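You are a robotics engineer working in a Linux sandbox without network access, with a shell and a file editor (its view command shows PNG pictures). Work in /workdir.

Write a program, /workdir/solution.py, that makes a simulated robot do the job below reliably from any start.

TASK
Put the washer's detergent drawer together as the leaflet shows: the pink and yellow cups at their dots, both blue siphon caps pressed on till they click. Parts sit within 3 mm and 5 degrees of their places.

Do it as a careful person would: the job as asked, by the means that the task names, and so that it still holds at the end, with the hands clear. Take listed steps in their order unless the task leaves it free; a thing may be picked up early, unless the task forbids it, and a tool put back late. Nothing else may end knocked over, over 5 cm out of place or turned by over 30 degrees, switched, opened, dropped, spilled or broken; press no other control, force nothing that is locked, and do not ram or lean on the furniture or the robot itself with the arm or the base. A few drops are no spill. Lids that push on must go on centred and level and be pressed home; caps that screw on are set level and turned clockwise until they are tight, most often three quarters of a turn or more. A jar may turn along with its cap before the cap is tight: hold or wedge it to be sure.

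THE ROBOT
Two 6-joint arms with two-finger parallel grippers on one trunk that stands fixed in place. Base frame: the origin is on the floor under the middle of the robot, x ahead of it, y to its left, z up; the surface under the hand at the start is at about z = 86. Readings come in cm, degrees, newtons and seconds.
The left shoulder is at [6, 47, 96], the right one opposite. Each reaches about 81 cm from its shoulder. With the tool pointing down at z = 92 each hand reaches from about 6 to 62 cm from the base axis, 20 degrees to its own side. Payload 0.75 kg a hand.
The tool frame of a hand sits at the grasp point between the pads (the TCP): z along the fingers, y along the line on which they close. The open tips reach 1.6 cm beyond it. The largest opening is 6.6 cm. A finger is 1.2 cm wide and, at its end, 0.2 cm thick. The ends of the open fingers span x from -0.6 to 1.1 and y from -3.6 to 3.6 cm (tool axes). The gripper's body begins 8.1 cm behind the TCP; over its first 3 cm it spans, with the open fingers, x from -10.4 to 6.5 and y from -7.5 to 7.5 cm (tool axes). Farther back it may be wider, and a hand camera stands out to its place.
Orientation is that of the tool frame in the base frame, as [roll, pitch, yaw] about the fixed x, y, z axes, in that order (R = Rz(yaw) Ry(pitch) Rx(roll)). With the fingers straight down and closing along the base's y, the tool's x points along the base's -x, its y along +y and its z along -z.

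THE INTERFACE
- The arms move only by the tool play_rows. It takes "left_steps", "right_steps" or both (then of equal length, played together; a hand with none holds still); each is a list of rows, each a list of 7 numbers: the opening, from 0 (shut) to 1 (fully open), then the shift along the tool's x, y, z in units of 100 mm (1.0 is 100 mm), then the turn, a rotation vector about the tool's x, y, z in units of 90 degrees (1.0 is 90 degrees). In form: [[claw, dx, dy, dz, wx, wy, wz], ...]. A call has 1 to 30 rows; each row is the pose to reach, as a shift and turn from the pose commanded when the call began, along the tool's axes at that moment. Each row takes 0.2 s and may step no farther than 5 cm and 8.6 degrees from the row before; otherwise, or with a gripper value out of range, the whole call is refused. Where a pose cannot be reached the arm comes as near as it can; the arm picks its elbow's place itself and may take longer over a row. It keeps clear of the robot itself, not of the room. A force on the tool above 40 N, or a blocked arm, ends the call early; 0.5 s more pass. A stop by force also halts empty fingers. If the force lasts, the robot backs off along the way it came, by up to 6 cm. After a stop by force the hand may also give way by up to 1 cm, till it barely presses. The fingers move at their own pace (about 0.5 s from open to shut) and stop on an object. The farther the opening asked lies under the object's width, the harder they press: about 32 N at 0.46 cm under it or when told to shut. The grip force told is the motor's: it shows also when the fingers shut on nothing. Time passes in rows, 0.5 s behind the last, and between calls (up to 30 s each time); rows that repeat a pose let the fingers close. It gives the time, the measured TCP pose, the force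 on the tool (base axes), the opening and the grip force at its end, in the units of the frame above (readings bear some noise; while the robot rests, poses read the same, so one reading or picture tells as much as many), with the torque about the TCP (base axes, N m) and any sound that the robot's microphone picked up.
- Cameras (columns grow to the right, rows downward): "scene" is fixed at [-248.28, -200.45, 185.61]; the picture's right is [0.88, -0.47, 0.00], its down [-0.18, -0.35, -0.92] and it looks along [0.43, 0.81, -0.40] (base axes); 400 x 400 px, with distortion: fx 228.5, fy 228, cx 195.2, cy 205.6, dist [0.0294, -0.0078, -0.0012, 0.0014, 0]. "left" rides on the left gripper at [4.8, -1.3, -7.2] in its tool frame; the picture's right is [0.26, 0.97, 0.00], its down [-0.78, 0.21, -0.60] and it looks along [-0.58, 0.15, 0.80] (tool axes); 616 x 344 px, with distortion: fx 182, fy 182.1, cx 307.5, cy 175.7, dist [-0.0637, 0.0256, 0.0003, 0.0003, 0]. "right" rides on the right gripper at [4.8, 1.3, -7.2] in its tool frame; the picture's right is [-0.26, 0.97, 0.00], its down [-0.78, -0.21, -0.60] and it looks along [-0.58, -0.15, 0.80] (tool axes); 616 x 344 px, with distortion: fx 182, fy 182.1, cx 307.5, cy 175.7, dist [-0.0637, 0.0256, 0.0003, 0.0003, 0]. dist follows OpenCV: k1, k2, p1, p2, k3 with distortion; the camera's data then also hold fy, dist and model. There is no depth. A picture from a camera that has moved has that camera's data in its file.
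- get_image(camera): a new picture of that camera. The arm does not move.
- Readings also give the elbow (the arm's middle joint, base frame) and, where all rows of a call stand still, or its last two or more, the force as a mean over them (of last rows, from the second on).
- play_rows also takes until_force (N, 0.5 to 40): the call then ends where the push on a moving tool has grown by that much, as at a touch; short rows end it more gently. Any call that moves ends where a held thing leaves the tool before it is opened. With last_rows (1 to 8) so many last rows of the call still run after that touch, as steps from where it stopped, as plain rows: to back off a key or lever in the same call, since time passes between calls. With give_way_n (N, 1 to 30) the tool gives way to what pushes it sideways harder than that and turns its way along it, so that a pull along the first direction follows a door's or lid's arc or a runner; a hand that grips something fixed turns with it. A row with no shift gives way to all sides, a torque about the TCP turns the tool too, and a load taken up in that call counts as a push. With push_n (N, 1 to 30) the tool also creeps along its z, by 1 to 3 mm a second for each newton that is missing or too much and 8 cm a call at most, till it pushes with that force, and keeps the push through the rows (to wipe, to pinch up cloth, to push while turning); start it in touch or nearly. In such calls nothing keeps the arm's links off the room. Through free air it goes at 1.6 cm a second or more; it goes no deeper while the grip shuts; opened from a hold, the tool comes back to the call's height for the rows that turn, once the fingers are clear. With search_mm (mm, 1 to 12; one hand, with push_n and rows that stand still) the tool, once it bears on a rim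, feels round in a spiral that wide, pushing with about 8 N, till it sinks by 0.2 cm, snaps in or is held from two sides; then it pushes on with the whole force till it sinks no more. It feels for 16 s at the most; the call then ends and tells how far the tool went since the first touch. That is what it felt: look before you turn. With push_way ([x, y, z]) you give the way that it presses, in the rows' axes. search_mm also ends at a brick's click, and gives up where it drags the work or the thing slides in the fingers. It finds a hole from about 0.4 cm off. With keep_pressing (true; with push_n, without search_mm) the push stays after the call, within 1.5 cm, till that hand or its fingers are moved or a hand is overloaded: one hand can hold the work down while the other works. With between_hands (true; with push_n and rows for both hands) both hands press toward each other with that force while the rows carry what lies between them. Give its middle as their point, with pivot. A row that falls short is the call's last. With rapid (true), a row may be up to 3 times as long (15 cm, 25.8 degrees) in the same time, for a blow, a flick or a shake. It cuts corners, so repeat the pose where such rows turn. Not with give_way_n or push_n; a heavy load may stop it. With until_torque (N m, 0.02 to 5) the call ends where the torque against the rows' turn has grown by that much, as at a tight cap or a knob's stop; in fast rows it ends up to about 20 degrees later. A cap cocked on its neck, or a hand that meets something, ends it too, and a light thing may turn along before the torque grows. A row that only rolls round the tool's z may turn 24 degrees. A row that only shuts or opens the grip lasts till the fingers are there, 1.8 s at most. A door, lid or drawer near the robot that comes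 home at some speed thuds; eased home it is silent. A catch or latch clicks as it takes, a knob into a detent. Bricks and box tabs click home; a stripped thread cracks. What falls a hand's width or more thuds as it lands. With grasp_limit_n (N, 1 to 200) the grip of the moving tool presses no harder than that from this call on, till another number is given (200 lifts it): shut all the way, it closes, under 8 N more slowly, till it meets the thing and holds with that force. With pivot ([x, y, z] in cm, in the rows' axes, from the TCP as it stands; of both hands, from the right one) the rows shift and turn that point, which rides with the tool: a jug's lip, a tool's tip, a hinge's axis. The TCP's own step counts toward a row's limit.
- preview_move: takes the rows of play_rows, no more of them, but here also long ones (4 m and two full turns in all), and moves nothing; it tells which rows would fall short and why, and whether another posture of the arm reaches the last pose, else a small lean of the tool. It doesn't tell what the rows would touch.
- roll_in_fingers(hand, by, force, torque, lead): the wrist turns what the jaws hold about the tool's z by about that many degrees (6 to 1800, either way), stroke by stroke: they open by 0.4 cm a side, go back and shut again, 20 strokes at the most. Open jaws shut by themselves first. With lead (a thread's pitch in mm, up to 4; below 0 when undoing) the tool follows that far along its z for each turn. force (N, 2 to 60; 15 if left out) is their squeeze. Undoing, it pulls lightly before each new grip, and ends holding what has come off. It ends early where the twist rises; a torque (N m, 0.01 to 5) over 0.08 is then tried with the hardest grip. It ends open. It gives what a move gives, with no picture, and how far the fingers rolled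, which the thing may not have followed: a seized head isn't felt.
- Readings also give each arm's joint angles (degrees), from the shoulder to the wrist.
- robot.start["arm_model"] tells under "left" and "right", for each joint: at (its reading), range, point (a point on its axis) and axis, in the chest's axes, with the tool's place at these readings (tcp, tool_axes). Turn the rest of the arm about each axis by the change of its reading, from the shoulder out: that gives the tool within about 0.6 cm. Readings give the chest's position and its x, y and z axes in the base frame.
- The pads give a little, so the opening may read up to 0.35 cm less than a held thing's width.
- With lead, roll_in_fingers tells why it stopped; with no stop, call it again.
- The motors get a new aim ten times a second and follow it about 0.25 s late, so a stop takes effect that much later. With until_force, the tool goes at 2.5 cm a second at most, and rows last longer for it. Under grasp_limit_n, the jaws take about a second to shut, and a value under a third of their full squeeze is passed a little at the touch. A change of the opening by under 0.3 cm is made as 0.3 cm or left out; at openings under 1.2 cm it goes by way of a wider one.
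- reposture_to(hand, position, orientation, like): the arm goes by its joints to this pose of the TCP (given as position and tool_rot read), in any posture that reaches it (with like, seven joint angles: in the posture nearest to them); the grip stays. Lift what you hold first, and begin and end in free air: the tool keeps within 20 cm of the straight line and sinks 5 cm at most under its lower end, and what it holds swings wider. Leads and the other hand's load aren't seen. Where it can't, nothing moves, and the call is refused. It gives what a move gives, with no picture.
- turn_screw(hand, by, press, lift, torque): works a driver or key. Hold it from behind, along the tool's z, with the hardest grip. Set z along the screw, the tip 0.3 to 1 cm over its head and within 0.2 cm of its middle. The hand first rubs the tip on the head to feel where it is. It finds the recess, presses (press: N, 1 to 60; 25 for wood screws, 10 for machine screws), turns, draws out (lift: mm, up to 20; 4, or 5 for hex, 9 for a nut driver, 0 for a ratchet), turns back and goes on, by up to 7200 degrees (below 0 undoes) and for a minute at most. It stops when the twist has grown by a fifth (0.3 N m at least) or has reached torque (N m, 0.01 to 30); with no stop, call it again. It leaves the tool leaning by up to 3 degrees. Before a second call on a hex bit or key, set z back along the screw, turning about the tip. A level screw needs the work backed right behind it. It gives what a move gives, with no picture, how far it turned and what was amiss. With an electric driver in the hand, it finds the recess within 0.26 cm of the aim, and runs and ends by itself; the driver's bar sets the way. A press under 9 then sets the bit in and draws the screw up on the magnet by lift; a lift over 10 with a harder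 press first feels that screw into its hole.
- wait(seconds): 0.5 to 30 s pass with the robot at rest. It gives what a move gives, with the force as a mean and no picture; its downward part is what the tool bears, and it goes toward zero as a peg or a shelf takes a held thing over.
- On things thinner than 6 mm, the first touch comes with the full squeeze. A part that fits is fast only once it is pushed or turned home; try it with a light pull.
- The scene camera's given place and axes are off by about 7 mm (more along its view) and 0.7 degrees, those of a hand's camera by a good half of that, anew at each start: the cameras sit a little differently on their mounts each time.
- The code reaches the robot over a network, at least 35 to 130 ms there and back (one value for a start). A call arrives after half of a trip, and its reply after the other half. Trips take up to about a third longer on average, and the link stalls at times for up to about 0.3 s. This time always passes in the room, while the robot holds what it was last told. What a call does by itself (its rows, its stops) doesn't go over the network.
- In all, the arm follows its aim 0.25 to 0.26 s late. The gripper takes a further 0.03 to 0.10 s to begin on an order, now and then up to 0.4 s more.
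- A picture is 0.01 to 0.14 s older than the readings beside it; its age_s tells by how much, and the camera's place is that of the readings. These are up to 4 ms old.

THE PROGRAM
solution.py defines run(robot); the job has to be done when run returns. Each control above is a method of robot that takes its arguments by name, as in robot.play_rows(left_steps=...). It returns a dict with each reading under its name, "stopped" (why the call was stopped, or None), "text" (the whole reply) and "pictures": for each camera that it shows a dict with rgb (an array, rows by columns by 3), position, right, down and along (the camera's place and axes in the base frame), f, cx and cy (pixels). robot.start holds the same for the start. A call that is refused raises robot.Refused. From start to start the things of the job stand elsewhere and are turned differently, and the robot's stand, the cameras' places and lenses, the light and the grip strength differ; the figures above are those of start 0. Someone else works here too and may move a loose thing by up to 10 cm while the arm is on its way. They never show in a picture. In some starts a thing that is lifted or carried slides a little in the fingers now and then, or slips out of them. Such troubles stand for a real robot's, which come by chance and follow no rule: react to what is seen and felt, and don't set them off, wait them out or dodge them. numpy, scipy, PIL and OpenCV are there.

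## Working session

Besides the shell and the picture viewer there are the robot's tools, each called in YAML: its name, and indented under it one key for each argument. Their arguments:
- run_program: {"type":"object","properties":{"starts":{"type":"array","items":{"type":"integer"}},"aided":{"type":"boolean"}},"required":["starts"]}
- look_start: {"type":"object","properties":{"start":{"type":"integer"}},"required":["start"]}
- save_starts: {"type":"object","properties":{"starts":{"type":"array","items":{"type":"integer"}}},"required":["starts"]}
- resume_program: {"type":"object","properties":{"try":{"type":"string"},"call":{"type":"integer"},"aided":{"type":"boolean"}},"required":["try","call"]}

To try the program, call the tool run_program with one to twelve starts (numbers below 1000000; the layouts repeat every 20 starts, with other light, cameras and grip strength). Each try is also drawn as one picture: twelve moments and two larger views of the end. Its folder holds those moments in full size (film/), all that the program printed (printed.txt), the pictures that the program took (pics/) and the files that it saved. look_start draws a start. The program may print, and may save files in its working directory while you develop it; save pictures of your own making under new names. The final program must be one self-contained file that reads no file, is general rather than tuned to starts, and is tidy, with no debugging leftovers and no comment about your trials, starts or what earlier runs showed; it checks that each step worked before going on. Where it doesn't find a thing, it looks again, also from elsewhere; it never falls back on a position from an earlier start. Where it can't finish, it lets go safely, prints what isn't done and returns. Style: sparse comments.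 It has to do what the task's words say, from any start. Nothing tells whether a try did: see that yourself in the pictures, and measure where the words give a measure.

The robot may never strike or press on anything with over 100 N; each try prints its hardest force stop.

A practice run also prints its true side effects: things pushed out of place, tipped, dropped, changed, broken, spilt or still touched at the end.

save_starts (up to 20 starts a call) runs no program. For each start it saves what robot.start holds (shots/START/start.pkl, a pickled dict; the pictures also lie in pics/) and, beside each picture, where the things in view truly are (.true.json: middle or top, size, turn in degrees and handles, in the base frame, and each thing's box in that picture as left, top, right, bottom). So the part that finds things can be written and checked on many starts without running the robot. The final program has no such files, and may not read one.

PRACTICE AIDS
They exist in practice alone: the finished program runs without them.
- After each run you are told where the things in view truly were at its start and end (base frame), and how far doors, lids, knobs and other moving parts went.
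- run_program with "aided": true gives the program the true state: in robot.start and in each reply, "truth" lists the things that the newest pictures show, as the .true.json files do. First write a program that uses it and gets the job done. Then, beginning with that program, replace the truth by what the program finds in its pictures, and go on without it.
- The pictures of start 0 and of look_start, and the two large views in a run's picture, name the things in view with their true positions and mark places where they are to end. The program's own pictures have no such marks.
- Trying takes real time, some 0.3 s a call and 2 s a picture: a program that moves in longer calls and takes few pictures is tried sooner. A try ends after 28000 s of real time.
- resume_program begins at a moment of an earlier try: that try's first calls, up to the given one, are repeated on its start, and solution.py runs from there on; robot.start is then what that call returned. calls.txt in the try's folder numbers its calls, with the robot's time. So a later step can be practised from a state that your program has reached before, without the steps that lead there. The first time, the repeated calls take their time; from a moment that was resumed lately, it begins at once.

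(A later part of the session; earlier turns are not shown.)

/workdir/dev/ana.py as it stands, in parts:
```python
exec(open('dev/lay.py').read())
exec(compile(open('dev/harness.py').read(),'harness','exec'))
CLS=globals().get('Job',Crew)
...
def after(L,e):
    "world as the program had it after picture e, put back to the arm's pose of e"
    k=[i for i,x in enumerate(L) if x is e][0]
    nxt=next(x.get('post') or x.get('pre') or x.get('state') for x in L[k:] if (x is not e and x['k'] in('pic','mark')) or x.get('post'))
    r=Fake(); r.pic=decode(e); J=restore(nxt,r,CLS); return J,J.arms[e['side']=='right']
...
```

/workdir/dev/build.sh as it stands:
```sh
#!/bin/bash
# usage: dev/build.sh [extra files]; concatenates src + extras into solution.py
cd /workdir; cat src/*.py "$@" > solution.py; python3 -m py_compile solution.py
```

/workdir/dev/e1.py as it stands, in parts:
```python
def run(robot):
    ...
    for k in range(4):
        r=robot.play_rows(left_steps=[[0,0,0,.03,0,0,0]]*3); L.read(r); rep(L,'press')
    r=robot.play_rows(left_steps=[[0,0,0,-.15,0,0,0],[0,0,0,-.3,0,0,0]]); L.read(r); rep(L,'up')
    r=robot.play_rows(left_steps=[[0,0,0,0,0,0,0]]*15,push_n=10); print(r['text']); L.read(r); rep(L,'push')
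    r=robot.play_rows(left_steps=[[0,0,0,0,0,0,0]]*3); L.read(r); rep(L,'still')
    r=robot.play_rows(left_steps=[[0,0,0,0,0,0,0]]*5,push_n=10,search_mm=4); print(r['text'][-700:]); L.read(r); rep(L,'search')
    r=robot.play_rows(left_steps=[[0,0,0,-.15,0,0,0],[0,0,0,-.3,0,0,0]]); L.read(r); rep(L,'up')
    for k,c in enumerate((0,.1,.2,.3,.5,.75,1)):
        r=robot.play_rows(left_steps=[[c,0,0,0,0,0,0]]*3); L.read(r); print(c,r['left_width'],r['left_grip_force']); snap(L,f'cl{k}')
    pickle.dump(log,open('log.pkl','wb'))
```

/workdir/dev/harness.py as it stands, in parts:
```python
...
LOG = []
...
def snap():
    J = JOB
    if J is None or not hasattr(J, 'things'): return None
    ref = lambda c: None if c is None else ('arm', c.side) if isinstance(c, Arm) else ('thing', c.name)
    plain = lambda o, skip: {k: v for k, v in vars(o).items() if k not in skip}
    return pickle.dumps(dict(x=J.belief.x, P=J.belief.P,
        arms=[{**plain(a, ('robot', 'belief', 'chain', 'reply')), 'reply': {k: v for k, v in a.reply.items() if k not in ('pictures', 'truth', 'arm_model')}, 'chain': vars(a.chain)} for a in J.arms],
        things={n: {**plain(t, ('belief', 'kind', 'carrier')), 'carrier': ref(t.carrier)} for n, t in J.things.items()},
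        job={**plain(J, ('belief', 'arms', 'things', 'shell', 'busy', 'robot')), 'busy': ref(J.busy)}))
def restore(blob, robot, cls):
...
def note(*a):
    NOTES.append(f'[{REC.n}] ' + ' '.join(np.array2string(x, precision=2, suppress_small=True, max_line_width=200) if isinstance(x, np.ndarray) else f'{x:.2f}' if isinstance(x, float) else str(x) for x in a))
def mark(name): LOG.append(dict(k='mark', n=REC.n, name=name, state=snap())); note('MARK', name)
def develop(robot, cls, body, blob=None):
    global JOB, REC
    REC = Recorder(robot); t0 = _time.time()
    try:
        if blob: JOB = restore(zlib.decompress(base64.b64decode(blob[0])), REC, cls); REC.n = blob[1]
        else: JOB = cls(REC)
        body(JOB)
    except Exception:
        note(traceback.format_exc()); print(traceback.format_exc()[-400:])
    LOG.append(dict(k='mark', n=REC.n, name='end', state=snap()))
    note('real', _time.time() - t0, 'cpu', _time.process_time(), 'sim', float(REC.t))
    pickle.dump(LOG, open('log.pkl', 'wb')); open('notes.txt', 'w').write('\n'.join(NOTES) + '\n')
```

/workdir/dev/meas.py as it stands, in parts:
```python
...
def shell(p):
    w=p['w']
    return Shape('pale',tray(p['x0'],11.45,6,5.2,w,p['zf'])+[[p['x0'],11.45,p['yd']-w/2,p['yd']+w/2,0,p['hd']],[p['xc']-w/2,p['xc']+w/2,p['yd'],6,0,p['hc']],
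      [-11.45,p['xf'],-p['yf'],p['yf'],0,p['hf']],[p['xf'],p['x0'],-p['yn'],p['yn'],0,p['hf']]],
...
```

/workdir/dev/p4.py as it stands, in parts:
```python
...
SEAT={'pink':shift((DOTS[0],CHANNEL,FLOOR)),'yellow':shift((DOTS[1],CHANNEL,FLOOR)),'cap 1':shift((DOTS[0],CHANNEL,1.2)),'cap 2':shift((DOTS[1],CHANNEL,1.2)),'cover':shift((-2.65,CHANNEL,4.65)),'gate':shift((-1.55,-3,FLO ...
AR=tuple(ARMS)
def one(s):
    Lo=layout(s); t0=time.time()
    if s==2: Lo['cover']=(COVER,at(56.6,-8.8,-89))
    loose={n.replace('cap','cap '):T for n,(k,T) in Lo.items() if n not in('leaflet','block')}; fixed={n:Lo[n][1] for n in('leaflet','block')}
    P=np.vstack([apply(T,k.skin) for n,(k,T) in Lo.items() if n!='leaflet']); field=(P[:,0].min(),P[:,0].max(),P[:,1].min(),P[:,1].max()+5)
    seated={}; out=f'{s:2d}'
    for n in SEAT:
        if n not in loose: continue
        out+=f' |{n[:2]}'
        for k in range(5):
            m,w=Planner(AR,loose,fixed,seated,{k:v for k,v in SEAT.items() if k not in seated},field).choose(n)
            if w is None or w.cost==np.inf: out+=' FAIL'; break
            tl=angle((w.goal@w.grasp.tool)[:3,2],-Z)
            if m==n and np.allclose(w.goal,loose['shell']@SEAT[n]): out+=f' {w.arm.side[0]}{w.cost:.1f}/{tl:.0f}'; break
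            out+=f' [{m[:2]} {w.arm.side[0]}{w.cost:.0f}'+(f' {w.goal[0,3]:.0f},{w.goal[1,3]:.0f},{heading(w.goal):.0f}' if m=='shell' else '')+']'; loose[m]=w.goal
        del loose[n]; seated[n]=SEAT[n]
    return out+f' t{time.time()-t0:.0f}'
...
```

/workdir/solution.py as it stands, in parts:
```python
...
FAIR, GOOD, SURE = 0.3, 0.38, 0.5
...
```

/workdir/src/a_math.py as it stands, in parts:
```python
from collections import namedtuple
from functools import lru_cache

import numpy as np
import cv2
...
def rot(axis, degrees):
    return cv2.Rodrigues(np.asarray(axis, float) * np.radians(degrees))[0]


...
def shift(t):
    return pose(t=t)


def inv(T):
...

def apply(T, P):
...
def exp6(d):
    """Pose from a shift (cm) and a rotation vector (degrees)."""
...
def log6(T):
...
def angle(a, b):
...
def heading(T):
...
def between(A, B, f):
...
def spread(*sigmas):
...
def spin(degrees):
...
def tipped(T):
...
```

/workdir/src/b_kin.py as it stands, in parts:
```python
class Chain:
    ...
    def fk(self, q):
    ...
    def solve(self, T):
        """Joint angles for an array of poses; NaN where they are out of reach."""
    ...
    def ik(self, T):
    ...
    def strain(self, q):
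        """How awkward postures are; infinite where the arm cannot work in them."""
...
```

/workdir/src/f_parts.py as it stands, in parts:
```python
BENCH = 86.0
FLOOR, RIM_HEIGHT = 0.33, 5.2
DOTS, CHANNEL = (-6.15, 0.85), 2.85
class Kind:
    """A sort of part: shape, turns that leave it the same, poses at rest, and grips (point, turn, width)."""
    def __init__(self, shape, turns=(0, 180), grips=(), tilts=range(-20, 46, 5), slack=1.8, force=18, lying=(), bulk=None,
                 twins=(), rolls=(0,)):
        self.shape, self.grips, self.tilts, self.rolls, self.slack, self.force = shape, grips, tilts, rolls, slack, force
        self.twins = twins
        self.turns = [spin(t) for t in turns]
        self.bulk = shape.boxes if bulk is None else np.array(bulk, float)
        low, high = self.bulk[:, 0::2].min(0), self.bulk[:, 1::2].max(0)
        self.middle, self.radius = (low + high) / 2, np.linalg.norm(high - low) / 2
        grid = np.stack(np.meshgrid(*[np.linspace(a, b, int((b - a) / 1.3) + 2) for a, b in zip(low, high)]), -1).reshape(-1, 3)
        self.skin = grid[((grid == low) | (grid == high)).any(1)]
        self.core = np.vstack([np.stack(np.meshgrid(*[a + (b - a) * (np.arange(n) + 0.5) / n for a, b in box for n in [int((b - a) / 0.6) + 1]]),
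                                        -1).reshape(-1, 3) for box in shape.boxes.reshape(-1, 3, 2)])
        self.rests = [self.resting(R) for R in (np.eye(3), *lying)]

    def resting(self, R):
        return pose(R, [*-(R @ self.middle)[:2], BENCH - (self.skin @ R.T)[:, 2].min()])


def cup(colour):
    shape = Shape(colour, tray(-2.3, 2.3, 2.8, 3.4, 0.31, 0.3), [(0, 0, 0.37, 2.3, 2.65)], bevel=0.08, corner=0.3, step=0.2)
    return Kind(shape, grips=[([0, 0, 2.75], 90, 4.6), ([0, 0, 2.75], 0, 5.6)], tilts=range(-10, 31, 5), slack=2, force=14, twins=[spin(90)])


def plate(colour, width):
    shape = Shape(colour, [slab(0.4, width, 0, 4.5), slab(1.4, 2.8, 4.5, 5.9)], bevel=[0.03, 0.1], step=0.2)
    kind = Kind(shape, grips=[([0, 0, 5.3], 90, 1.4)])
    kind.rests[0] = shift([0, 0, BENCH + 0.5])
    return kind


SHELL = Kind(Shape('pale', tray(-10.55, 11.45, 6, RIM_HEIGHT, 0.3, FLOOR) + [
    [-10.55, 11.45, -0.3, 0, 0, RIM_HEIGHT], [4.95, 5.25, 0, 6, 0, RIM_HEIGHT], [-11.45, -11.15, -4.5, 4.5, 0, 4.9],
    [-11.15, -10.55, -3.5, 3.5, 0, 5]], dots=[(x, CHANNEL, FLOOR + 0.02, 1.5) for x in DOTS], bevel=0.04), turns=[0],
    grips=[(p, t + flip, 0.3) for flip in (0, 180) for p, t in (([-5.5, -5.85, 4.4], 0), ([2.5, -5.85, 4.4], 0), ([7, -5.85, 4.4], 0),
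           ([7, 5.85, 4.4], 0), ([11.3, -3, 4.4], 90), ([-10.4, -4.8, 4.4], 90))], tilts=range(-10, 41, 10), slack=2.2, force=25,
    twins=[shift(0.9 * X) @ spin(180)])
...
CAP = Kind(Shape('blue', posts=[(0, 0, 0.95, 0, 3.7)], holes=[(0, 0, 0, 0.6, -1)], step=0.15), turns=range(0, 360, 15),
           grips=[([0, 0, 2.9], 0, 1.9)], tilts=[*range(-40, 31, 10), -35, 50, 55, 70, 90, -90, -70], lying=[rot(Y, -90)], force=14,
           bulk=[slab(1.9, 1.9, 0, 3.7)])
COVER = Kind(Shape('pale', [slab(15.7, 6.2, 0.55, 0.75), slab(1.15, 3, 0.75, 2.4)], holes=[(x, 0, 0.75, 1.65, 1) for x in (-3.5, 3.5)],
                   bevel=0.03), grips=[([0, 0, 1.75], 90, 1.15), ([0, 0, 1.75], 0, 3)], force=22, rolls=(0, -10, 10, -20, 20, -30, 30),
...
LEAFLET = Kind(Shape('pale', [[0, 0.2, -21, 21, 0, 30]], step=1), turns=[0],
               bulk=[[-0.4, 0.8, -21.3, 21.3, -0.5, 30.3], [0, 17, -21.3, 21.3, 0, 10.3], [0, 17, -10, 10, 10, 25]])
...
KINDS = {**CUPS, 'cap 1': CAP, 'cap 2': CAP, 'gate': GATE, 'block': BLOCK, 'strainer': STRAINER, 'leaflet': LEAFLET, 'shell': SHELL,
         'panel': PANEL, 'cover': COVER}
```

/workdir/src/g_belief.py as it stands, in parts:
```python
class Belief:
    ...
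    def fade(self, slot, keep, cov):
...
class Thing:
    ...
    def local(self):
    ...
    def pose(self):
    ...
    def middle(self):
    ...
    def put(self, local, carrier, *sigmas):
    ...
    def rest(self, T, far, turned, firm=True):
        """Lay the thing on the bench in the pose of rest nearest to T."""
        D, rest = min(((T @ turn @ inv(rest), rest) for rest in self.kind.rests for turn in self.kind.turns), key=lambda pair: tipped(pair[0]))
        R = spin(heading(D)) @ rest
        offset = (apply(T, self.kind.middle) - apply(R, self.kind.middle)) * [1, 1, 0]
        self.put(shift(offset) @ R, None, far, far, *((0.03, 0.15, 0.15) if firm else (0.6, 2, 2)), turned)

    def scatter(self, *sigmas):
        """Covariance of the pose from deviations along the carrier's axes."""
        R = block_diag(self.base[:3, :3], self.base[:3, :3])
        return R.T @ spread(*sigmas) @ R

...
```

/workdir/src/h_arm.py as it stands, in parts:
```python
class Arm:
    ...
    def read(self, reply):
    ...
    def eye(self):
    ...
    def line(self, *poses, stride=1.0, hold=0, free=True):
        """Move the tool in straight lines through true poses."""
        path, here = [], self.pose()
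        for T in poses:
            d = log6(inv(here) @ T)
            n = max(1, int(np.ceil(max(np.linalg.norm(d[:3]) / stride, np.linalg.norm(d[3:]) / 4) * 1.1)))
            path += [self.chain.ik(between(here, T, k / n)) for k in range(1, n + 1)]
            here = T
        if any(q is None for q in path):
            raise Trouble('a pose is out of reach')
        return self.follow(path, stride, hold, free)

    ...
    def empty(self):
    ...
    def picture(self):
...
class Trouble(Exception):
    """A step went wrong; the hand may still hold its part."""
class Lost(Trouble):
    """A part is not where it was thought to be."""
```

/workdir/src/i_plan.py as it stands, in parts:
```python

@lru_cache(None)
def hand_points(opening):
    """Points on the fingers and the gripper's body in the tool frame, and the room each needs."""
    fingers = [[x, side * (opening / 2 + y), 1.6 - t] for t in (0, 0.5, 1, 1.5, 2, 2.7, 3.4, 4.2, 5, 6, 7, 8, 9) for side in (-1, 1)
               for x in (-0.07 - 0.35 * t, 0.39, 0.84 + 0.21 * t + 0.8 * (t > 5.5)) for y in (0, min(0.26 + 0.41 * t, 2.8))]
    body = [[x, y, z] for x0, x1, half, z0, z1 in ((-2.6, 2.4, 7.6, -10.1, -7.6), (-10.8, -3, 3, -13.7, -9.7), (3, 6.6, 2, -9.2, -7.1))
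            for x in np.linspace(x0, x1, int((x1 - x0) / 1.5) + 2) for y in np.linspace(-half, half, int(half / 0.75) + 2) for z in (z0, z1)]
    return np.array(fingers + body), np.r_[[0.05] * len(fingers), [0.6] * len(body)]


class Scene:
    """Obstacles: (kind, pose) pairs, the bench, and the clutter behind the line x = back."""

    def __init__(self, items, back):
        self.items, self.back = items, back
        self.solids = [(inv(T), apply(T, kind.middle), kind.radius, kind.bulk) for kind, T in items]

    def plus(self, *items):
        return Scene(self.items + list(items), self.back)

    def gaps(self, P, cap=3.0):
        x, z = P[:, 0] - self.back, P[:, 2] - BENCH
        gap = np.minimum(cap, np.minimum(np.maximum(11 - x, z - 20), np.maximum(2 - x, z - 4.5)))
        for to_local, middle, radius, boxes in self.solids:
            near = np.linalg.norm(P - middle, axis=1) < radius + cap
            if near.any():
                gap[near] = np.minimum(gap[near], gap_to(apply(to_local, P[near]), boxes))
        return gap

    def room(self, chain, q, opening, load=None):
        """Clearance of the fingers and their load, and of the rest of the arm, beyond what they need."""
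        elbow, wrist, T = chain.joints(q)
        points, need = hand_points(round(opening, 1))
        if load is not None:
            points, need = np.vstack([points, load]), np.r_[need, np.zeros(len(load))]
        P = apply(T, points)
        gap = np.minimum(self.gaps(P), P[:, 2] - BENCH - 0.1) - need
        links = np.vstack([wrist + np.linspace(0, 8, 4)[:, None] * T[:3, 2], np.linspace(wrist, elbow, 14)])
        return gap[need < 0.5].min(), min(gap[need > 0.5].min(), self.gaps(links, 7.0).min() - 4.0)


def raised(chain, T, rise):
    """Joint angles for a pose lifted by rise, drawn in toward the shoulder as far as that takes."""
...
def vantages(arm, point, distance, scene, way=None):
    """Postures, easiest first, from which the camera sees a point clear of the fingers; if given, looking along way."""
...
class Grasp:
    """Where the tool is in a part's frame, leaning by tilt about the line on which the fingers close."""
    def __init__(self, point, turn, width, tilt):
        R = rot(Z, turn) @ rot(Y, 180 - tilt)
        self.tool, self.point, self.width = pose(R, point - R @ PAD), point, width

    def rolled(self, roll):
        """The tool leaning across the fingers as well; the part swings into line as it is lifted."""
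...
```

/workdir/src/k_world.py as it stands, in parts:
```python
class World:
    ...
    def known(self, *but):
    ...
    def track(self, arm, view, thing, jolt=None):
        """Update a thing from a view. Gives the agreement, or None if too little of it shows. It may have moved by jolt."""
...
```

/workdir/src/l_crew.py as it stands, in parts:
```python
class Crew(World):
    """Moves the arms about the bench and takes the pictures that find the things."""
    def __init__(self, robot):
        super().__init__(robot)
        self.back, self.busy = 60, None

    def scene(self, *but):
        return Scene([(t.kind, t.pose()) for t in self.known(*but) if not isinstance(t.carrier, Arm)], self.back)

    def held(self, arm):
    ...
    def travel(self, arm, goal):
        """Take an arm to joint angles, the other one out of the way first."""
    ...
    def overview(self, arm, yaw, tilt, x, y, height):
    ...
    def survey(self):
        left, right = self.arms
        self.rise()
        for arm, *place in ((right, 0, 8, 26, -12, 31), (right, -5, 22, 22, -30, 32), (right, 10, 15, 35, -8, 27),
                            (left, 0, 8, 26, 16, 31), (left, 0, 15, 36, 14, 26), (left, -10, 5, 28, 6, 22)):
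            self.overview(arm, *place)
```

```bash
cd /workdir; python3 - <<'E'
s=open('src/i_plan.py').read()
a=s.index("@lru_cache(None)\ndef grasps(")
s=s[:a]+'''@lru_cache(None)
def grasps(kind):
    return [Grasp(np.array(point, float), turn, width, tilt) for point, turn, width in kind.grips for tilt in kind.tilts]


@lru_cache(64)
def variants(kind, options, rolls):
    """For each grasp in every turn and roll: the level tool pose, the rolled one, and what the roll costs."""
    level = np.array([[turn @ g.tool for turn in kind.turns for _ in rolls] for g in options])
    tools = np.array([[turn @ (g.rolled(roll) if roll else g.tool) for turn in kind.turns for roll in rolls] for g in options])
    return level, tools, np.tile(np.abs(rolls) / 4, len(kind.turns))


class Holds:
    """The ways in which arms can hold a part at a pose and lift it by rise; cost is by arm, grasp and variant."""

    def __init__(self, arms, kind, T, rise, picking, scene=None, options=None):
        self.grasps = options or grasps(kind)
        level, tools, extra = variants(kind, tuple(self.grasps), kind.rolls if picking else (0,))
        self.arms, self.tools, self.slack = arms, T @ tools, NARROW if picking else RELEASE
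        self.scene = scene.plus((kind, T)) if scene and picking else scene
        self.low, self.high = [np.array([arm.chain.solve(shift(h * Z) @ self.tools) for arm in arms]) for h in (0, rise)]
        slope, lean = np.abs((T @ level)[..., 2, 1]), np.degrees(np.arccos(np.clip(-self.tools[..., 2, 2], -1, 1)))
        self.cost = np.array([arm.chain.strain(a) + arm.chain.strain(b) for arm, a, b in zip(arms, self.low, self.high)]) / 2
        self.cost += np.where((slope < 0.25) & (lean < 58), (lean / 35) ** 2 + 60 * slope ** 2 + extra, np.inf)
        self.bound, self.checked = self.cost.min(2), {}

    def check(self, a, g):
        """Raise the bound for an arm and grasp to the cost of its best variant that keeps clear; gives that tool pose."""
        if (a, g) not in self.checked:
            best, chain, opening = (np.inf, None), self.arms[a].chain, self.grasps[g].width + self.slack
            for v in np.argsort(self.cost[a, g]):
                if self.cost[a, g, v] >= best[0]:
                    break
                fingers, body = self.scene.room(chain, self.low[a, g, v], opening)
                cost = self.cost[a, g, v] + 2 * max(0, 1.2 - body) + 2 * max(0, 0.3 - fingers)
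                if min(fingers, body) > 0 and cost < best[0] and min(self.scene.room(chain, self.high[a, g, v], opening)) > 0:
                    best = cost, self.tools[g, v]
            self.bound[a, g], self.checked[a, g] = best
        return self.checked[a, g]


Way = namedtuple('Way', 'cost arm grasp tools', defaults=[None] * 3)


def best_way(*ends, extra=0):
    """The cheapest arm and grasp that serve all the given holds; those without a scene are not checked for room."""
    while True:
        total = sum(end.bound for end in ends) + extra
        a, g = np.unravel_index(total.argmin(), total.shape)
        if total[a, g] == np.inf:
            return Way(np.inf)
        unchecked = [end for end in ends if end.scene and (a, g) not in end.checked]
        if not unchecked:
            return Way(total[a, g], ends[0].arms[a], ends[0].grasps[g], [end.checked.get((a, g)) for end in ends])
        unchecked[0].check(a, g)
'''
s=s.replace("self.tool, self.point, self.width = pose(R, point - R @ PAD), point, width","self.tool, self.point, self.width, self.tilt = pose(R, point - R @ PAD), point, width, tilt")
open('src/i_plan.py','w').write(s)

s=open('src/f_parts.py').read()
s=s.replace("""        self.rests = [self.resting(R) for R in (np.eye(3), *lying)]
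""","""        self.rests = [self.resting(R) for R in (np.eye(3), *lying)]
        self.drops = self.rests[:1]
""")
s=s.replace("""BENCH - (self.skin @ R.T)[:, 2].min()])
""","""BENCH - (self.skin @ R.T)[:, 2].min()])

    def settled(self, T):
        \"\"\"The pose of rest nearest to T.\"\"\"
        D, rest = min(((T @ turn @ inv(rest), rest) for rest in self.rests for turn in self.turns), key=lambda pair: tipped(pair[0]))
        R = spin(heading(D)) @ rest
        return shift((apply(T, self.middle) - apply(R, self.middle)) * [1, 1, 0]) @ R
""")
s=s.replace("tilts=[*range(-40, 31, 10), -35, 50, 55, 70, 90, -90, -70]","tilts=[*range(-20, 31, 10), -60, -55, 55, 60, 65, 70, 90, -90]")
s=s.replace("COVER = Kind(","CAP.drops = [CAP.resting(rot(Y, 15))]\nCOVER = Kind(")
s=s.replace("    kind.rests[0] = shift([0, 0, BENCH + 0.5])\n","    kind.rests[0], kind.drops = shift([0, 0, BENCH + 0.5]), []\n")
open('src/f_parts.py','w').write(s)
s=open('src/g_belief.py').read()
a=s.index("        \"\"\"Lay the thing"); b=s.index("    def scatter")
s=s[:a]+'''        self.put(self.kind.settled(T), None, far, far, *((0.03, 0.15, 0.15) if firm else (0.6, 2, 2)), turned)

    def scatter(self, *sigmas):
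        """Covariance of the pose from deviations along the carrier's axes, turning about the pads or its own middle."""
        R, t = self.base[:3, :3], self.base[:3, 3]
        lever = t - PAD if isinstance(self.carrier, Arm) else -R @ self.kind.middle
        A = block_diag(R.T, R.T)
        A[:3, 3:] = R.T @ np.radians(np.cross(np.eye(3), lever).T)
        return A @ spread(*sigmas) @ A.T

    def doubt(self, *sigmas, keep=1):
        self.belief.fade(self.slot, keep, self.scatter(*sigmas))
'''
open('src/g_belief.py','w').write(s)
E
cat > src/m_plan.py <<'E'


class Planner:
    """Chooses the next pick and place: a part to its seat, or else a move that makes that easier."""
    EASY, HARD, DETOUR = 6.5, 20, 10

    def __init__(self, arms, loose, seated, seats, field):
        """loose holds poses on the bench by name; seated and the open seats are in the shell's frame."""
        self.arms, self.loose, self.seated, self.seats, self.field = arms, loose, seated, seats, field
        self.rng, self.memo = np.random.default_rng(len(seated)), {}

    def scene(self, state, *but):
        poses = dict(state)
        if 'shell' not in but:
            poses.update({n: state['shell'] @ T for n, T in self.seated.items()})
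        return Scene([(KINDS[n], T) for n, T in poses.items() if n not in but], self.field[1])

    def holds(self, name, T, rise, picking, state, but=()):
        """Holds of a thing at T; checked for room among state, if that is given."""
        key = name, T.tobytes(), picking, but
        if state is self.loose and key in self.memo:
            return self.memo[key]
        scene = state and self.scene(state, name, *but)
        if state and name == 'shell':
            scene = scene.plus(*[(KINDS[n], T @ seat) for n, seat in self.seated.items()])
        found = Holds(self.arms, KINDS[name], T, rise, picking, scene)
        if state is self.loose:
            self.memo[key] = found
        return found

    def seating(self, name, state, check, mover=None):
        """The way from a part's place to its seat. Unless check is set, room is only checked where mover does not matter."""
        T, seat = state[name], state['shell'] @ self.seats[name]
        if check:
            return best_way(self.holds(name, T, 3, True, state), self.holds(name, seat, 6, False, state))
        return best_way(self.holds(name, T, 3, True, None if mover == name else self.loose, (mover,)),
                        self.holds(name, seat, 6, False, None if mover == 'shell' else self.loose, (mover,)))

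    def handling(self, name, state, check):
        """What it costs to pick a part up in a way that lets it be stood upright."""
        useless = np.array([np.inf if abs(g.tilt) > 80 else 0 for g in grasps(KINDS[name])])
        return best_way(self.holds(name, state[name], 3, True, state if check else None), extra=useless).cost

    def later(self, name, state):
        others = [n for n in self.seats if n != name and n in state and (KINDS[n] is not CAP or tipped(state[n]) < 30)]
        return sum(min(self.DETOUR, self.seating(n, state, False, 'shell').cost) for n in others)

    def spots(self, name, rests, count):
        """Free poses on the bench; for the shell, those to which it can slide."""
        kind, here, scene = KINDS[name], self.loose[name], self.scene(self.loose, name)
        x0, x1, y0, y1 = self.field
        sliding = kind is SHELL
        close = min(1.0, scene.gaps(apply(here, kind.skin)).min() - 0.1) if sliding else 0
        for _ in range(25 * count * bool(rests)):
            T = shift([self.rng.uniform(x0, x1), self.rng.uniform(y0, y1), 0]) @ spin(self.rng.uniform(0, 360)) @ rests[self.rng.integers(len(rests))]
            P = apply(T, kind.skin)
            if P[:, 0].min() < x0 - 3 * sliding or P[:, 0].max() > x1 or sliding and angle(T[:3, 0], here[:3, 0]) > 140:
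                continue
            if scene.gaps(P).min() > (1.5 if sliding else 2.5) and (not sliding or all(
                    scene.gaps(apply(between(here, T, f), kind.skin)).min() > close for f in np.linspace(0.1, 0.9, 9))):
                yield T
                count -= 1
                if not count:
                    return

    def detour(self, mover, rests, after, fee):
        """The best spot for mover, by the cost of taking it there and of what comes after: (total, mover, way, spot)."""
        here, kind = self.loose[mover], KINDS[mover]
        pick = self.holds(mover, here, 3, True, self.loose)

        def total(T, check):
            way = best_way(pick, self.holds(mover, T, 3, False, self.loose if check else None))
            if way.cost == np.inf:
                return np.inf,
            far = np.linalg.norm((T - here)[:3, 3]) / 40
            return fee + 0.6 * way.cost + far + after({**self.loose, mover: kind.settled(T)}, check), mover, way, T

        best = np.inf,
        if best_way(pick).cost < np.inf:
            for bound, T in sorted(((total(T, False)[0], T) for T in self.spots(mover, rests, 300)), key=first)[:60]:
                if bound < best[0] - 0.3:
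                    best = min(best, total(T, True), key=first)
        return best

    def choose(self, name):
        """The name of the thing to move next, the way, and its spot on the bench (None for the seat)."""
        kind, loose = KINDS[name], self.loose
        way = self.seating(name, loose, True)
        options = [(way.cost, name, way, None)]
        if way.cost > self.EASY:
            options.append(self.detour(name, kind.drops, lambda state, check: self.seating(name, state, check, name).cost, 5))
            options.append(self.detour('shell', SHELL.drops, lambda state, check: self.seating(name, state, check, 'shell').cost +
                                       self.later(name, state), 3 - self.later(name, loose)))
        if min(options, key=first)[0] > self.HARD:
            now = self.handling(name, loose, True)
            for other in (n for n in loose if n in ('shell', *self.seats) and np.linalg.norm((loose[n] - loose[name])[:3, 3]) < 25):
                option = self.detour(other, KINDS[other].rests[1:] or KINDS[other].drops, lambda state, check: self.handling(name, state, check), 0)
                if option[0] < now - 1:
                    options.append((option[0] + self.HARD - 4, *option[1:]))
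        best = min(options, key=first)
        if best[0] == np.inf:
            raise Trouble(f'no way to handle the {name}')
        return best[1:]
E
python3 - <<'E'
s=open('/workdir/dev/p4.py').read()
s=s.replace(" if n not in('leaflet','block')}; fixed={n:Lo[n][1] for n in('leaflet','block')}","}")
s=s.replace("""            m,w=Planner(AR,loose,fixed,seated,{k:v for k,v in SEAT.items() if k not in seated},field).choose(n)
            if w is None or w.cost==np.inf: out+=' FAIL'; break
            tl=angle((w.goal@w.grasp.tool)[:3,2],-Z)
            if m==n and np.allclose(w.goal,loose['shell']@SEAT[n]):""","""            try: m,w,G=Planner(AR,loose,seated,{k:v for k,v in SEAT.items() if k not in seated},field).choose(n)
            except Trouble: out+=' FAIL'; break
            tl=angle(w.tools[1][:3,2],-Z)
            if G is None:""").replace("w.goal","G").replace("loose[m]=G","loose[m]=KINDS[m].settled(G)")
open('/workdir/dev/p4.py','w').write(s)
E
export OMP_NUM_THREADS=1; time python3 dev/p4.py
```

```text
 0 |pi l0.4/0 |ye l0.4/0 |ca [ca l4] l0.0/0 |ca [ca l3] l0.0/0 |co [sh l0 38,7,59] r5.8/20 |ga l4.2/40 |st [sh l0 38,12,-66] r3.0/35 |pa l5.9/45 t15
 1 |pi l0.4/0 |ye l0.4/0 |ca [ca l5] l0.0/0 |ca [ca l4] l0.0/0 |co l1.8/20 |ga l0.1/5 |st l0.8/15 |pa l2.4/15 t9
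 2 |pi l1.0/15 |ye l2.0/20 |ca [ca l4] l0.6/10 |ca [ca l7] l1.2/20 |co [co r4] l1.3/20 |ga [sh l1 44,7,4] r2.9/30 |st [sh l1 41,10,-66] r3.2/35 |pa [sh l1 44,7,29] r1.3/15 t17
 3 |pi l0.4/0 |ye l0.5/5 |ca [ca l4] l0.0/0 |ca [ca r1] [ca r4] l0.2/10 |co [co r0] l0.0/0 |ga l5.4/40 |st [sh l0 33,15,-68] r3.3/35 |pa l2.2/25 t24
 4 |pi l1.7/20 |ye [sh l0 50,24,-36] l0.5/0 |ca [ca l5] l0.0/0 |ca l0.7/20 |co [co r3] l0.0/0 |ga [sh l1 46,6,-9] r2.4/30 |st [sh l1 45,13,-71] r5.7/45 |pa l6.1/40 t17
 5 |pi l0.4/0 |ye l0.5/5 |ca l0.0/0 |ca [ca l4] l0.1/0 |co [sh l0 34,6,157] r5.3/10 |ga l1.3/20 |st r0.5/15 |pa r3.2/25 t9
 6 |pi l0.7/10 |ye l2.1/20 |ca [ca r1] [ca r4] l0.3/10 |ca [ca r7] l1.0/20 |co [sh l0 34,4,-90] [sh l0 34,-2,-89] r2.0/20 |ga r0.3/10 |st r0.0/5 |pa [pa r2] l3.0/25 t29
 7 |pi l1.7/10 |ye l0.5/5 |ca [ca r6] l0.8/20 |ca [ca r5] l0.1/0 |co r5.6/30 |ga l5.5/40 |st [sh l0 37,4,138] r1.2/20 |pa r1.6/20 t10
 8 |pi l0.5/5 |ye l1.0/15 |ca [ca r3] l0.2/10 |ca [ca r5] l0.5/10 |co [sh l0 31,6,-80] [sh l1 36,6,150] r2.5/10 |ga r2.2/30 |st r0.9/20 |pa r3.0/25 t19
 9 |pi l0.5/5 |ye l0.9/10 |ca [ca l4] l0.1/0 |ca [ca r1] [ca l4] l0.4/10 |co [sh l0 34,9,-175] r3.9/20 |ga r3.8/35 |st r0.5/15 |pa [sh l0 34,8,71] r0.1/0 t26
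10 |pi l0.4/0 |ye l0.6/5 |ca [ca l4] l0.0/0 |ca [ca r7] l0.2/10 |co [sh l0 32,9,-80] l8.7/45 |ga r4.5/35 |st r1.0/20 |pa l5.2/40 t16
11 |pi l0.4/0 |ye l0.6/5 |ca [ca l4] l0.0/0 |ca [ca l4] l0.2/10 |co [sh l0 31,15,-87] l10.3/50 |ga l1.2/20 |st r3.2/30 |pa l5.7/40 t18
12 |pi l0.6/5 |ye l1.1/15 |ca [ca l1] [ca l4] l0.2/10 |ca [ca r3] l0.7/10 |co [co r2] l0.7/10 |ga [sh l0 39,8,-68] r3.0/35 |st r1.9/25 |pa [sh l0 39,11,71] r1.9/0 t23
13 |pi l0.7/10 |ye l1.1/15 |ca [ca l4] l0.2/10 |ca [ca r3] l0.7/10 |co [sh l0 35,4,-10] r3.8/20 |ga r0.5/15 |st r3.4/35 |pa r1.0/10 t13
14 |pi l1.3/15 |ye [sh l0 45,7,-87] l1.8/20 |ca [ca l1] [ca r3] l0.2/10 |ca [ca r1] [ca r4] l0.9/20 |co [sh l1 40,3,150] r3.1/15 |ga r2.2/30 |st r0.8/20 |pa r2.9/30 t34
15 |pi l0.4/0 |ye l0.5/5 |ca l0.0/0 |ca [ca r6] l0.1/0 |co [co r6] l0.0/0 |ga l5.2/40 |st r5.8/45 |pa l4.3/40 t6
16 |pi l0.4/0 |ye l0.4/0 |ca l0.0/0 |ca [pa r1] [ca l6] l0.6/10 |co [sh l0 39,14,-67] [co r0] l2.8/25 |ga [sh l0 42,4,-83] r3.1/30 |st r1.0/20 |pa l0.4/0 t17
17 |pi l0.5/5 |ye l0.9/10 |ca [ca l4] l0.1/0 |ca [ca r1] [ca r3] l0.4/10 |co [sh l0 27,7,-90] r6.0/20 |ga r4.3/35 |st r0.2/10 |pa l5.5/45 t20
18 |pi l0.5/0 |ye l0.9/10 |ca l0.0/0 |ca [ca l5] l0.3/10 |co FAIL |ga l2.0/20 |st [sh l0 37,14,-81] r3.7/35 |pa l5.3/40 t15
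19 |pi l0.8/10 |ye l1.9/20 |ca [ca l1] [ca l5] l0.3/10 |ca [ca l4] l1.0/20 |co [sh l1 45,16,48] r7.3/50 |ga l3.8/35 |st FAIL |pa l4.7/35 t24
real	3m11.157s
user	5m58.723s
sys	0m0.205s
```

```bash
cd /workdir; python3 - <<'E'
s=open('src/l_crew.py').read()
s=s.replace("""        self.back, self.busy = 60, None
""","""        self.field, self.busy = (20, 60, -20, 40), None
""").replace("Arm)], self.back)","Arm)], self.field[1])")
s=s.replace("""(left, -10, 5, 28, 6, 22)):
            self.overview(arm, *place)
""","""(left, -10, 5, 28, 6, 22)):
            self.overview(arm, *place)
        P = np.vstack([apply(t.pose(), t.kind.skin) for t in self.known() if t.kind is not LEAFLET])
        self.field = P[:, 0].min(), P[:, 0].max(), P[:, 1].min(), P[:, 1].max() + 5

    def look(self, arm, *things):
        \"\"\"One picture to update some things; gives how well each agreed.\"\"\"
        self.view = arm.picture()
        return [self.track(arm, self.view, t, t.jolt()) for t in things]

    def expect(self, arm, *things):
        for thing, score in zip(things, self.look(arm, *things)):
            if score is not None and score < FAIR:
                thing.score = 0
                raise Lost(f'the {thing.name} is not where it was')

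    def inspect(self, point, distance, way=None, arms=None):
        \"\"\"Point a camera at a spot; gives its arm, or None if none gets there.\"\"\"
        scene = self.scene()
        options = [(cost + (arm is not self.busy), arm, q) for arm in arms or self.arms
                   for cost, q in islice(vantages(arm, point, distance, scene, way), 1)]
        if options:
            _, arm, q = min(options, key=first)
            arm.opening = 6.6
            self.travel(arm, q)
            return arm
""")
open('src/l_crew.py','w').write(s)
s=open('src/a_math.py').read()
s=s.replace("from functools import lru_cache\n","from functools import lru_cache\nfrom itertools import islice\n")
open('src/a_math.py','w').write(s)
s=open('src/g_belief.py').read()
s=s.replace("    def doubt(self","""    def jolt(self):
        \"\"\"How far the thing may have moved unnoticed.\"\"\"
        if isinstance(self.carrier, Arm):
            return 0.3, 0.03, 0.3, 1, 7, 1
        return (0.15, 0.15, 0.3, 3, 3, 2) if self.carrier else (0.6, 0.6, 0, 0, 0, 4)

    def doubt(self""")
open('src/g_belief.py','w').write(s)
s=open('src/f_parts.py').read()
s=s.replace("kind = Kind(shape, grips=[([0, 0, 5.3], 90, 1.4)])","kind = Kind(shape, grips=[([0, 0, 5.4], 90, 1.4), ([0, 0, 5.5], 0, 2.8)])")
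s+='''SEATS = {'pink': shift([DOTS[0], CHANNEL, FLOOR]), 'yellow': shift([DOTS[1], CHANNEL, FLOOR]),
         'cap 1': shift([DOTS[0], CHANNEL, 1.2]), 'cap 2': shift([DOTS[1], CHANNEL, 1.2]), 'cover': shift([-2.65, CHANNEL, 4.65]),
         'gate': shift([-1.55, -3, FLOOR]), 'strainer': shift([9.15, CHANNEL, FLOOR]), 'panel': shift([-11.75, 0, 0])}
'''
open('src/f_parts.py','w').write(s)
s=open('dev/harness.py').read()
s=s.replace("('belief', 'arms', 'things', 'shell', 'busy', 'robot')","('belief', 'arms', 'things', 'shell', 'busy', 'robot', 'view')")
s=s.replace("def develop(","""_look = Crew.look
def wrapped(self, arm, *things):
    before = [t.pose() for t in things]; a0 = arm.pose()
    r = _look(self, arm, *things); LOG[-1]['post'] = snap(); LOG[-1]['scores'] = dict(zip([t.name for t in things], r))
    note('look', LOG[-1]['tag'].split('/')[-3:-1], *[x for t, s, T in zip(things, r, before) for x in (t.name, s if s is None else float(s), log6(inv(inv(a0) @ T) @ inv(arm.pose()) @ t.pose()))])
    return r
Crew.look = wrapped
def develop(""")
open('dev/harness.py','w').write(s)
E
cat > src/n_job.py <<'E'


class Job(Crew):
    def __init__(self, robot):
        super().__init__(robot)
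        self.seats, self.done = dict(SEATS), []

    def planner(self):
        loose = {t.name: t.pose() for t in self.known() if t.carrier is None}
        seated = {t.name: t.local() for t in self.known() if t.carrier is self.shell}
        return Planner(self.arms, loose, seated, {n: T for n, T in self.seats.items() if n not in self.done}, self.field)

    def hover(self, arm, tool, rises):
        """Go above a tool pose, by the first of the rises that leaves room."""
        scene, load = self.scene(), self.held(arm)
        postures = [q for q in (raised(arm.chain, tool, rise) for rise in rises) if q is not None]
        if not postures:
            raise Trouble('a pose is out of reach')
        self.travel(arm, max(postures, key=lambda q: min(0.8, *scene.room(arm.chain, q, arm.opening, load and apply(load.local(), load.kind.skin)))))

    def take(self, thing, way):
        arm, grasp, kind = way.arm, way.grasp, thing.kind
        grip = inv(thing.pose()) @ way.tools[0]
        arm.opening = 6.6
        self.hover(arm, way.tools[0], (6, 8, 11))
        self.expect(arm, thing)
        scene, q = self.scene(), arm.chain.ik(thing.pose() @ grip)
        if q is None:
            raise Trouble('a pose is out of reach')
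        arm.opening = max(np.minimum(6.6, grasp.width + np.array([kind.slack, 1.3, NARROW])), key=lambda o: min(0.25, scene.room(arm.chain, q, o)[0]))
        arm.line(shift(2.3 * Z) @ thing.pose() @ grip, stride=1.5, hold=1)
        self.expect(arm, thing)
        for _ in range(3):
            arm.line(thing.pose() @ grip, stride=0.7, hold=1)
            self.look(arm, thing)
            note('grip miss', log6(inv(thing.pose() @ grip) @ arm.pose()))
            if np.abs(log6(inv(thing.pose() @ grip) @ arm.pose())[:3]).max() < 0.2:
                break
        before = inv(arm.pose()) @ thing.pose()
        arm.fingers(0, grasp_limit_n=kind.force)
        arm.grip = grasp.width
        note('width', arm.width, grasp.width, arm.reply[arm.side + '_grip_force'])
        if not -0.5 < arm.width - grasp.width < 0.6:
            thing.doubt(*thing.jolt())
            raise Lost(f'the grip on the {thing.name} missed')
        ideal = min((inv(turn @ grasp.tool) for turn in kind.turns), key=lambda T: np.linalg.norm(log6(inv(T) @ before)[3:]))
        slip = log6(shift(-PAD) @ before @ inv(ideal) @ shift(PAD)) * [1, 0, 1, 0, 1, 0]
        thing.put(shift(PAD) @ exp6(slip) @ shift(-PAD) @ ideal, arm, 0.08, 0.04, 0.08, 0.7, 1.2, 0.7)

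    def lift(self, arm, thing, rise):
        q = raised(arm.chain, arm.pose(), rise)
        arm.line(shift(1.5 * Z) @ arm.pose(), arm.chain.fk(q), stride=1.2, hold=1)
        if arm.empty():
            raise Lost(f'the {thing.name} slipped out')
        self.look(arm, thing)

    def above_seat(self, arm, thing, way):
        seat = self.seats[thing.name]
        self.hover(arm, self.shell.pose() @ inv(self.planned_shell) @ way.tools[1], np.array([3, 4.5, 6]) + RIM_HEIGHT - seat[2, 3])
        self.expect(arm, self.shell)
        self.look(arm, self.shell, thing)
E
cat > dev/x2.py <<'E'
def body(J):
    J.survey(); mark('surveyed')
    t = J.things['pink']; mover, way, spot = J.planner().choose('pink'); note(mover, way.cost, way.arm.side, way.grasp.tilt)
    J.planned_shell = J.shell.pose()
    J.take(t, way); J.lift(way.arm, t, 3); J.above_seat(way.arm, t, way); mark('above')
def run(robot):
    develop(robot, Job, body)
E
dev/build.sh dev/harness.py dev/x2.py
```

```text
(no output)
```

run_program:
  starts: [5,19]
  aided: true

```text
start 5: the program ran to its end; ended at 59 s after 31 calls; force stops 0; side effects: wd softener is still touched; picture: runs/012_start5/film.png
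truly, at the start (base frame, cm): detergent drawer shell middle [41.0, 13.0, 88.6], turned -89.0 degrees; softener cup middle [29.0, 24.1, 87.7], turned -95.0 degrees; bleach cup middle [29.4, 14.1, 87.7], turned -88.0 degrees; liquid gate middle [31.1, -6.1, 89.4], turned -110.0 degrees; strainer plate middle [29.5, -10.4, 89.4], turned -110.0 degrees; cup cover middle [51.0, -12.5, 87.2], turned 0.0 degrees; front panel middle [39.7, -12.0, 89.5], turned 4.0 degrees; siphon cap middle [31.5, 8.3, 87.8], turned -75.0 degrees; siphon cap middle [25.1, 6.4, 86.9], turned -107.0 degrees; drying block middle [30.3, -8.2, 86.8], turned -110.0 degrees; battery tester middle [57.0, -1.0, 87.9], turned -90.0 degrees; bath thermometer middle [55.0, 30.6, 86.8], turned -90.0 degrees; denture middle [58.8, 12.2, 86.7], turned -75.0 degrees; detergent drawer leaflet middle [38.4, -43.7, 99.3], turned -90.0 degrees; top middle right bench drawer middle [44.0, 8.4, 71.1], slid to 0.0 (shut 0.0, open 36.8); brush head middle [68.8, 20.0, 107.5], turned to -0.0 degrees (shut 0.0, open 360.0)
truly, at the end (base frame, cm): detergent drawer shell middle [41.0, 13.0, 88.6], turned -89.0 degrees; softener cup middle [44.0, 19.2, 96.0], turned -89.0 degrees; bleach cup middle [29.4, 14.1, 87.7], turned -88.0 degrees; liquid gate middle [31.1, -6.1, 89.4], turned -110.0 degrees; strainer plate middle [29.5, -10.4, 89.4], turned -110.0 degrees; cup cover middle [51.0, -12.5, 87.2], turned 0.0 degrees; front panel middle [39.7, -12.0, 89.5], turned 4.0 degrees; siphon cap middle [25.1, 6.4, 86.9], turned -107.0 degrees; bath thermometer middle [55.0, 30.6, 86.8], turned -90.0 degrees; toothbrush button middle [68.3, 20.0, 96.0], slid to -0.0 (shut 0.0, open 0.4); electric toothbrush middle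 [70.0, 20.0, 97.2], turned -90.0 degrees; battery tester middle [57.0, -1.0, 87.9], turned -90.0 degrees; detergent drawer leaflet middle [38.4, -43.7, 99.3], turned -90.0 degrees; rinse cup middle [69.0, 31.5, 91.0], turned -90.0 degrees; denture bath middle [70.0, 11.8, 88.5], turned -90.0 degrees; top middle right bench drawer middle [44.0, 8.4, 71.1], slid to 0.0 (shut 0.0, open 36.8)
truly, parts that move: top middle right bench drawer slides from 0 (shut) to 368 (open) mm: 0 at the start, 0 to 0 on the way, 0 at the end; brush head turns from 0 (shut) to 360 (open) degrees: -0 at the start, -0 to -0 on the way, -0 at the end; thermometer button slides from 0 (shut) to 4 (open) mm: -0 at the start, -0 to -0 on the way, -0 at the end; toothbrush button slides from 0 (shut) to 4 (open) mm: -0 at the start, -0 to -0 on the way, -0 at the end

start 19: the program ran to its end; ended at 71 s after 31 calls; force stops 0; side effects: wd softener is still touched; picture: runs/012_start19/film.png
truly, at the start (base frame, cm): detergent drawer shell middle [54.0, 16.7, 88.6], turned -83.0 degrees; softener cup middle [41.3, 30.2, 87.7], turned -102.0 degrees; bleach cup middle [38.7, 20.8, 87.7], turned -73.0 degrees; liquid gate middle [38.5, -5.1, 89.4], turned -88.0 degrees; strainer plate middle [38.6, -9.7, 89.4], turned -88.0 degrees; cup cover middle [61.5, -6.1, 87.2], turned -178.0 degrees; front panel middle [47.1, -4.1, 89.5], turned -2.0 degrees; siphon cap middle [38.0, 6.4, 86.9], turned 131.0 degrees; siphon cap middle [37.8, 12.0, 86.9], turned -125.0 degrees; drying block middle [38.5, -7.4, 86.8], turned -88.0 degrees; detergent drawer leaflet middle [47.2, -37.1, 99.3], turned -90.0 degrees; bath thermometer middle [65.0, 35.6, 86.8], turned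 -90.0 degrees; denture middle [68.8, 17.2, 86.7], turned -75.0 degrees; top middle right bench drawer middle [54.0, 13.4, 71.1], slid to 0.0 (shut 0.0, open 36.8); battery tester middle [67.0, 4.0, 87.9], turned -90.0 degrees; brush head middle [78.8, 25.0, 107.5], turned to -0.0 degrees (shut 0.0, open 360.0)
truly, at the end (base frame, cm): detergent drawer shell middle [54.0, 16.7, 88.6], turned -83.0 degrees; softener cup middle [56.0, 22.5, 95.7], turned -84.0 degrees; cup cover middle [61.5, -6.1, 87.2], turned -178.0 degrees; front panel middle [47.1, -4.1, 89.5], turned -2.0 degrees; toothbrush button middle [78.3, 25.0, 96.0], slid to -0.0 (shut 0.0, open 0.4); battery tester middle [67.0, 4.0, 87.9], turned -90.0 degrees; electric toothbrush middle [80.0, 25.0, 97.2], turned -90.0 degrees; denture bath middle [80.0, 16.8, 88.5], turned -90.0 degrees; rinse cup middle [79.0, 36.5, 91.0], turned -90.0 degrees; rechargeable battery middle [78.4, 8.1, 88.8], turned -67.0 degrees; top middle right bench drawer middle [54.0, 13.4, 71.1], slid to 0.0 (shut 0.0, open 36.8); detergent drawer leaflet middle [47.2, -37.1, 99.3], turned -90.0 degrees; water jug middle [68.6, 50.2, 94.0], turned -150.0 degrees; battery caddy middle [80.0, 5.0, 87.1], turned -90.0 degrees; dosing cup middle [74.0, -13.0, 88.0], turned -90.0 degrees
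truly, parts that move: top middle right bench drawer slides from 0 (shut) to 368 (open) mm: 0 at the start, 0 to 0 on the way, 0 at the end; brush head turns from 0 (shut) to 360 (open) degrees: -0 at the start, -0 to -0 on the way, -0 at the end; thermometer button slides from 0 (shut) to 4 (open) mm: -0 at the start, -0 to -0 on the way, -0 at the end; toothbrush button slides from 0 (shut) to 4 (open) mm: -0 at the start, -0 to -0 on the way, -0 at the end
```

```bash
cd /workdir; cat runs/012*/notes.txt
```

```text
[19] MARK surveyed
[19] pink 0.77 left 10
[21] look ['take', 'expect'] pink 0.60 [-0.77 -0.52  0.3   0.27  0.46  0.47]
[23] look ['take', 'expect'] pink 0.61 [ 0.01 -0.07  0.07  0.16 -0.42 -0.07]
[25] look ['body', 'take'] pink 0.58 [ 0.03 -0.03  0.08  0.07 -0.    0.2 ]
[25] grip miss [-0.03 -0.03  0.09  0.25 -0.41  0.04]
[26] width 4.52 4.60 12.30
[28] look ['body', 'lift'] pink 0.62 [ 0.   -0.09  0.05  0.21  0.05  0.38]
[30] look ['above_seat', 'expect'] shell 0.50 [-0.47  0.18  0.23  0.42  0.31  0.64]
[31] look ['body', 'above_seat'] shell 0.50 [-0.01 -0.   -0.01  0.01 -0.01  0.03] pink 0.61 [-0.    0.01  0.    0.13  0.03  0.04]
[31] MARK above
[31] real 72.23 cpu 32.42 sim 70.40
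[19] MARK surveyed
[19] pink 0.43 left 0
[21] look ['take', 'expect'] pink 0.70 [ 0.15 -0.55  0.41 -1.11 -0.02 -0.03]
[23] look ['take', 'expect'] pink 0.66 [ 0.06 -0.05  0.04  0.04  0.16 -0.02]
[25] look ['body', 'take'] pink 0.61 [ 0.02 -0.05  0.01  0.01  0.13  0.13]
[25] grip miss [ 0.07 -0.13  0.    0.12 -0.09  0.28]
[26] width 4.53 4.60 14.00
[28] look ['body', 'lift'] pink 0.60 [-0.02 -0.12  0.13 -0.23  0.74  0.37]
[30] look ['above_seat', 'expect'] shell 0.58 [ 0.29 -0.33  0.14 -0.49 -0.86 -0.5 ]
[31] look ['body', 'above_seat'] shell 0.58 [-0.01 -0.01 -0.01 -0.   -0.07 -0.03] pink 0.62 [-0.01  0.01  0.01  0.24  0.17 -0.03]
[31] MARK above
[31] real 59.39 cpu 21.54 sim 58.80
```

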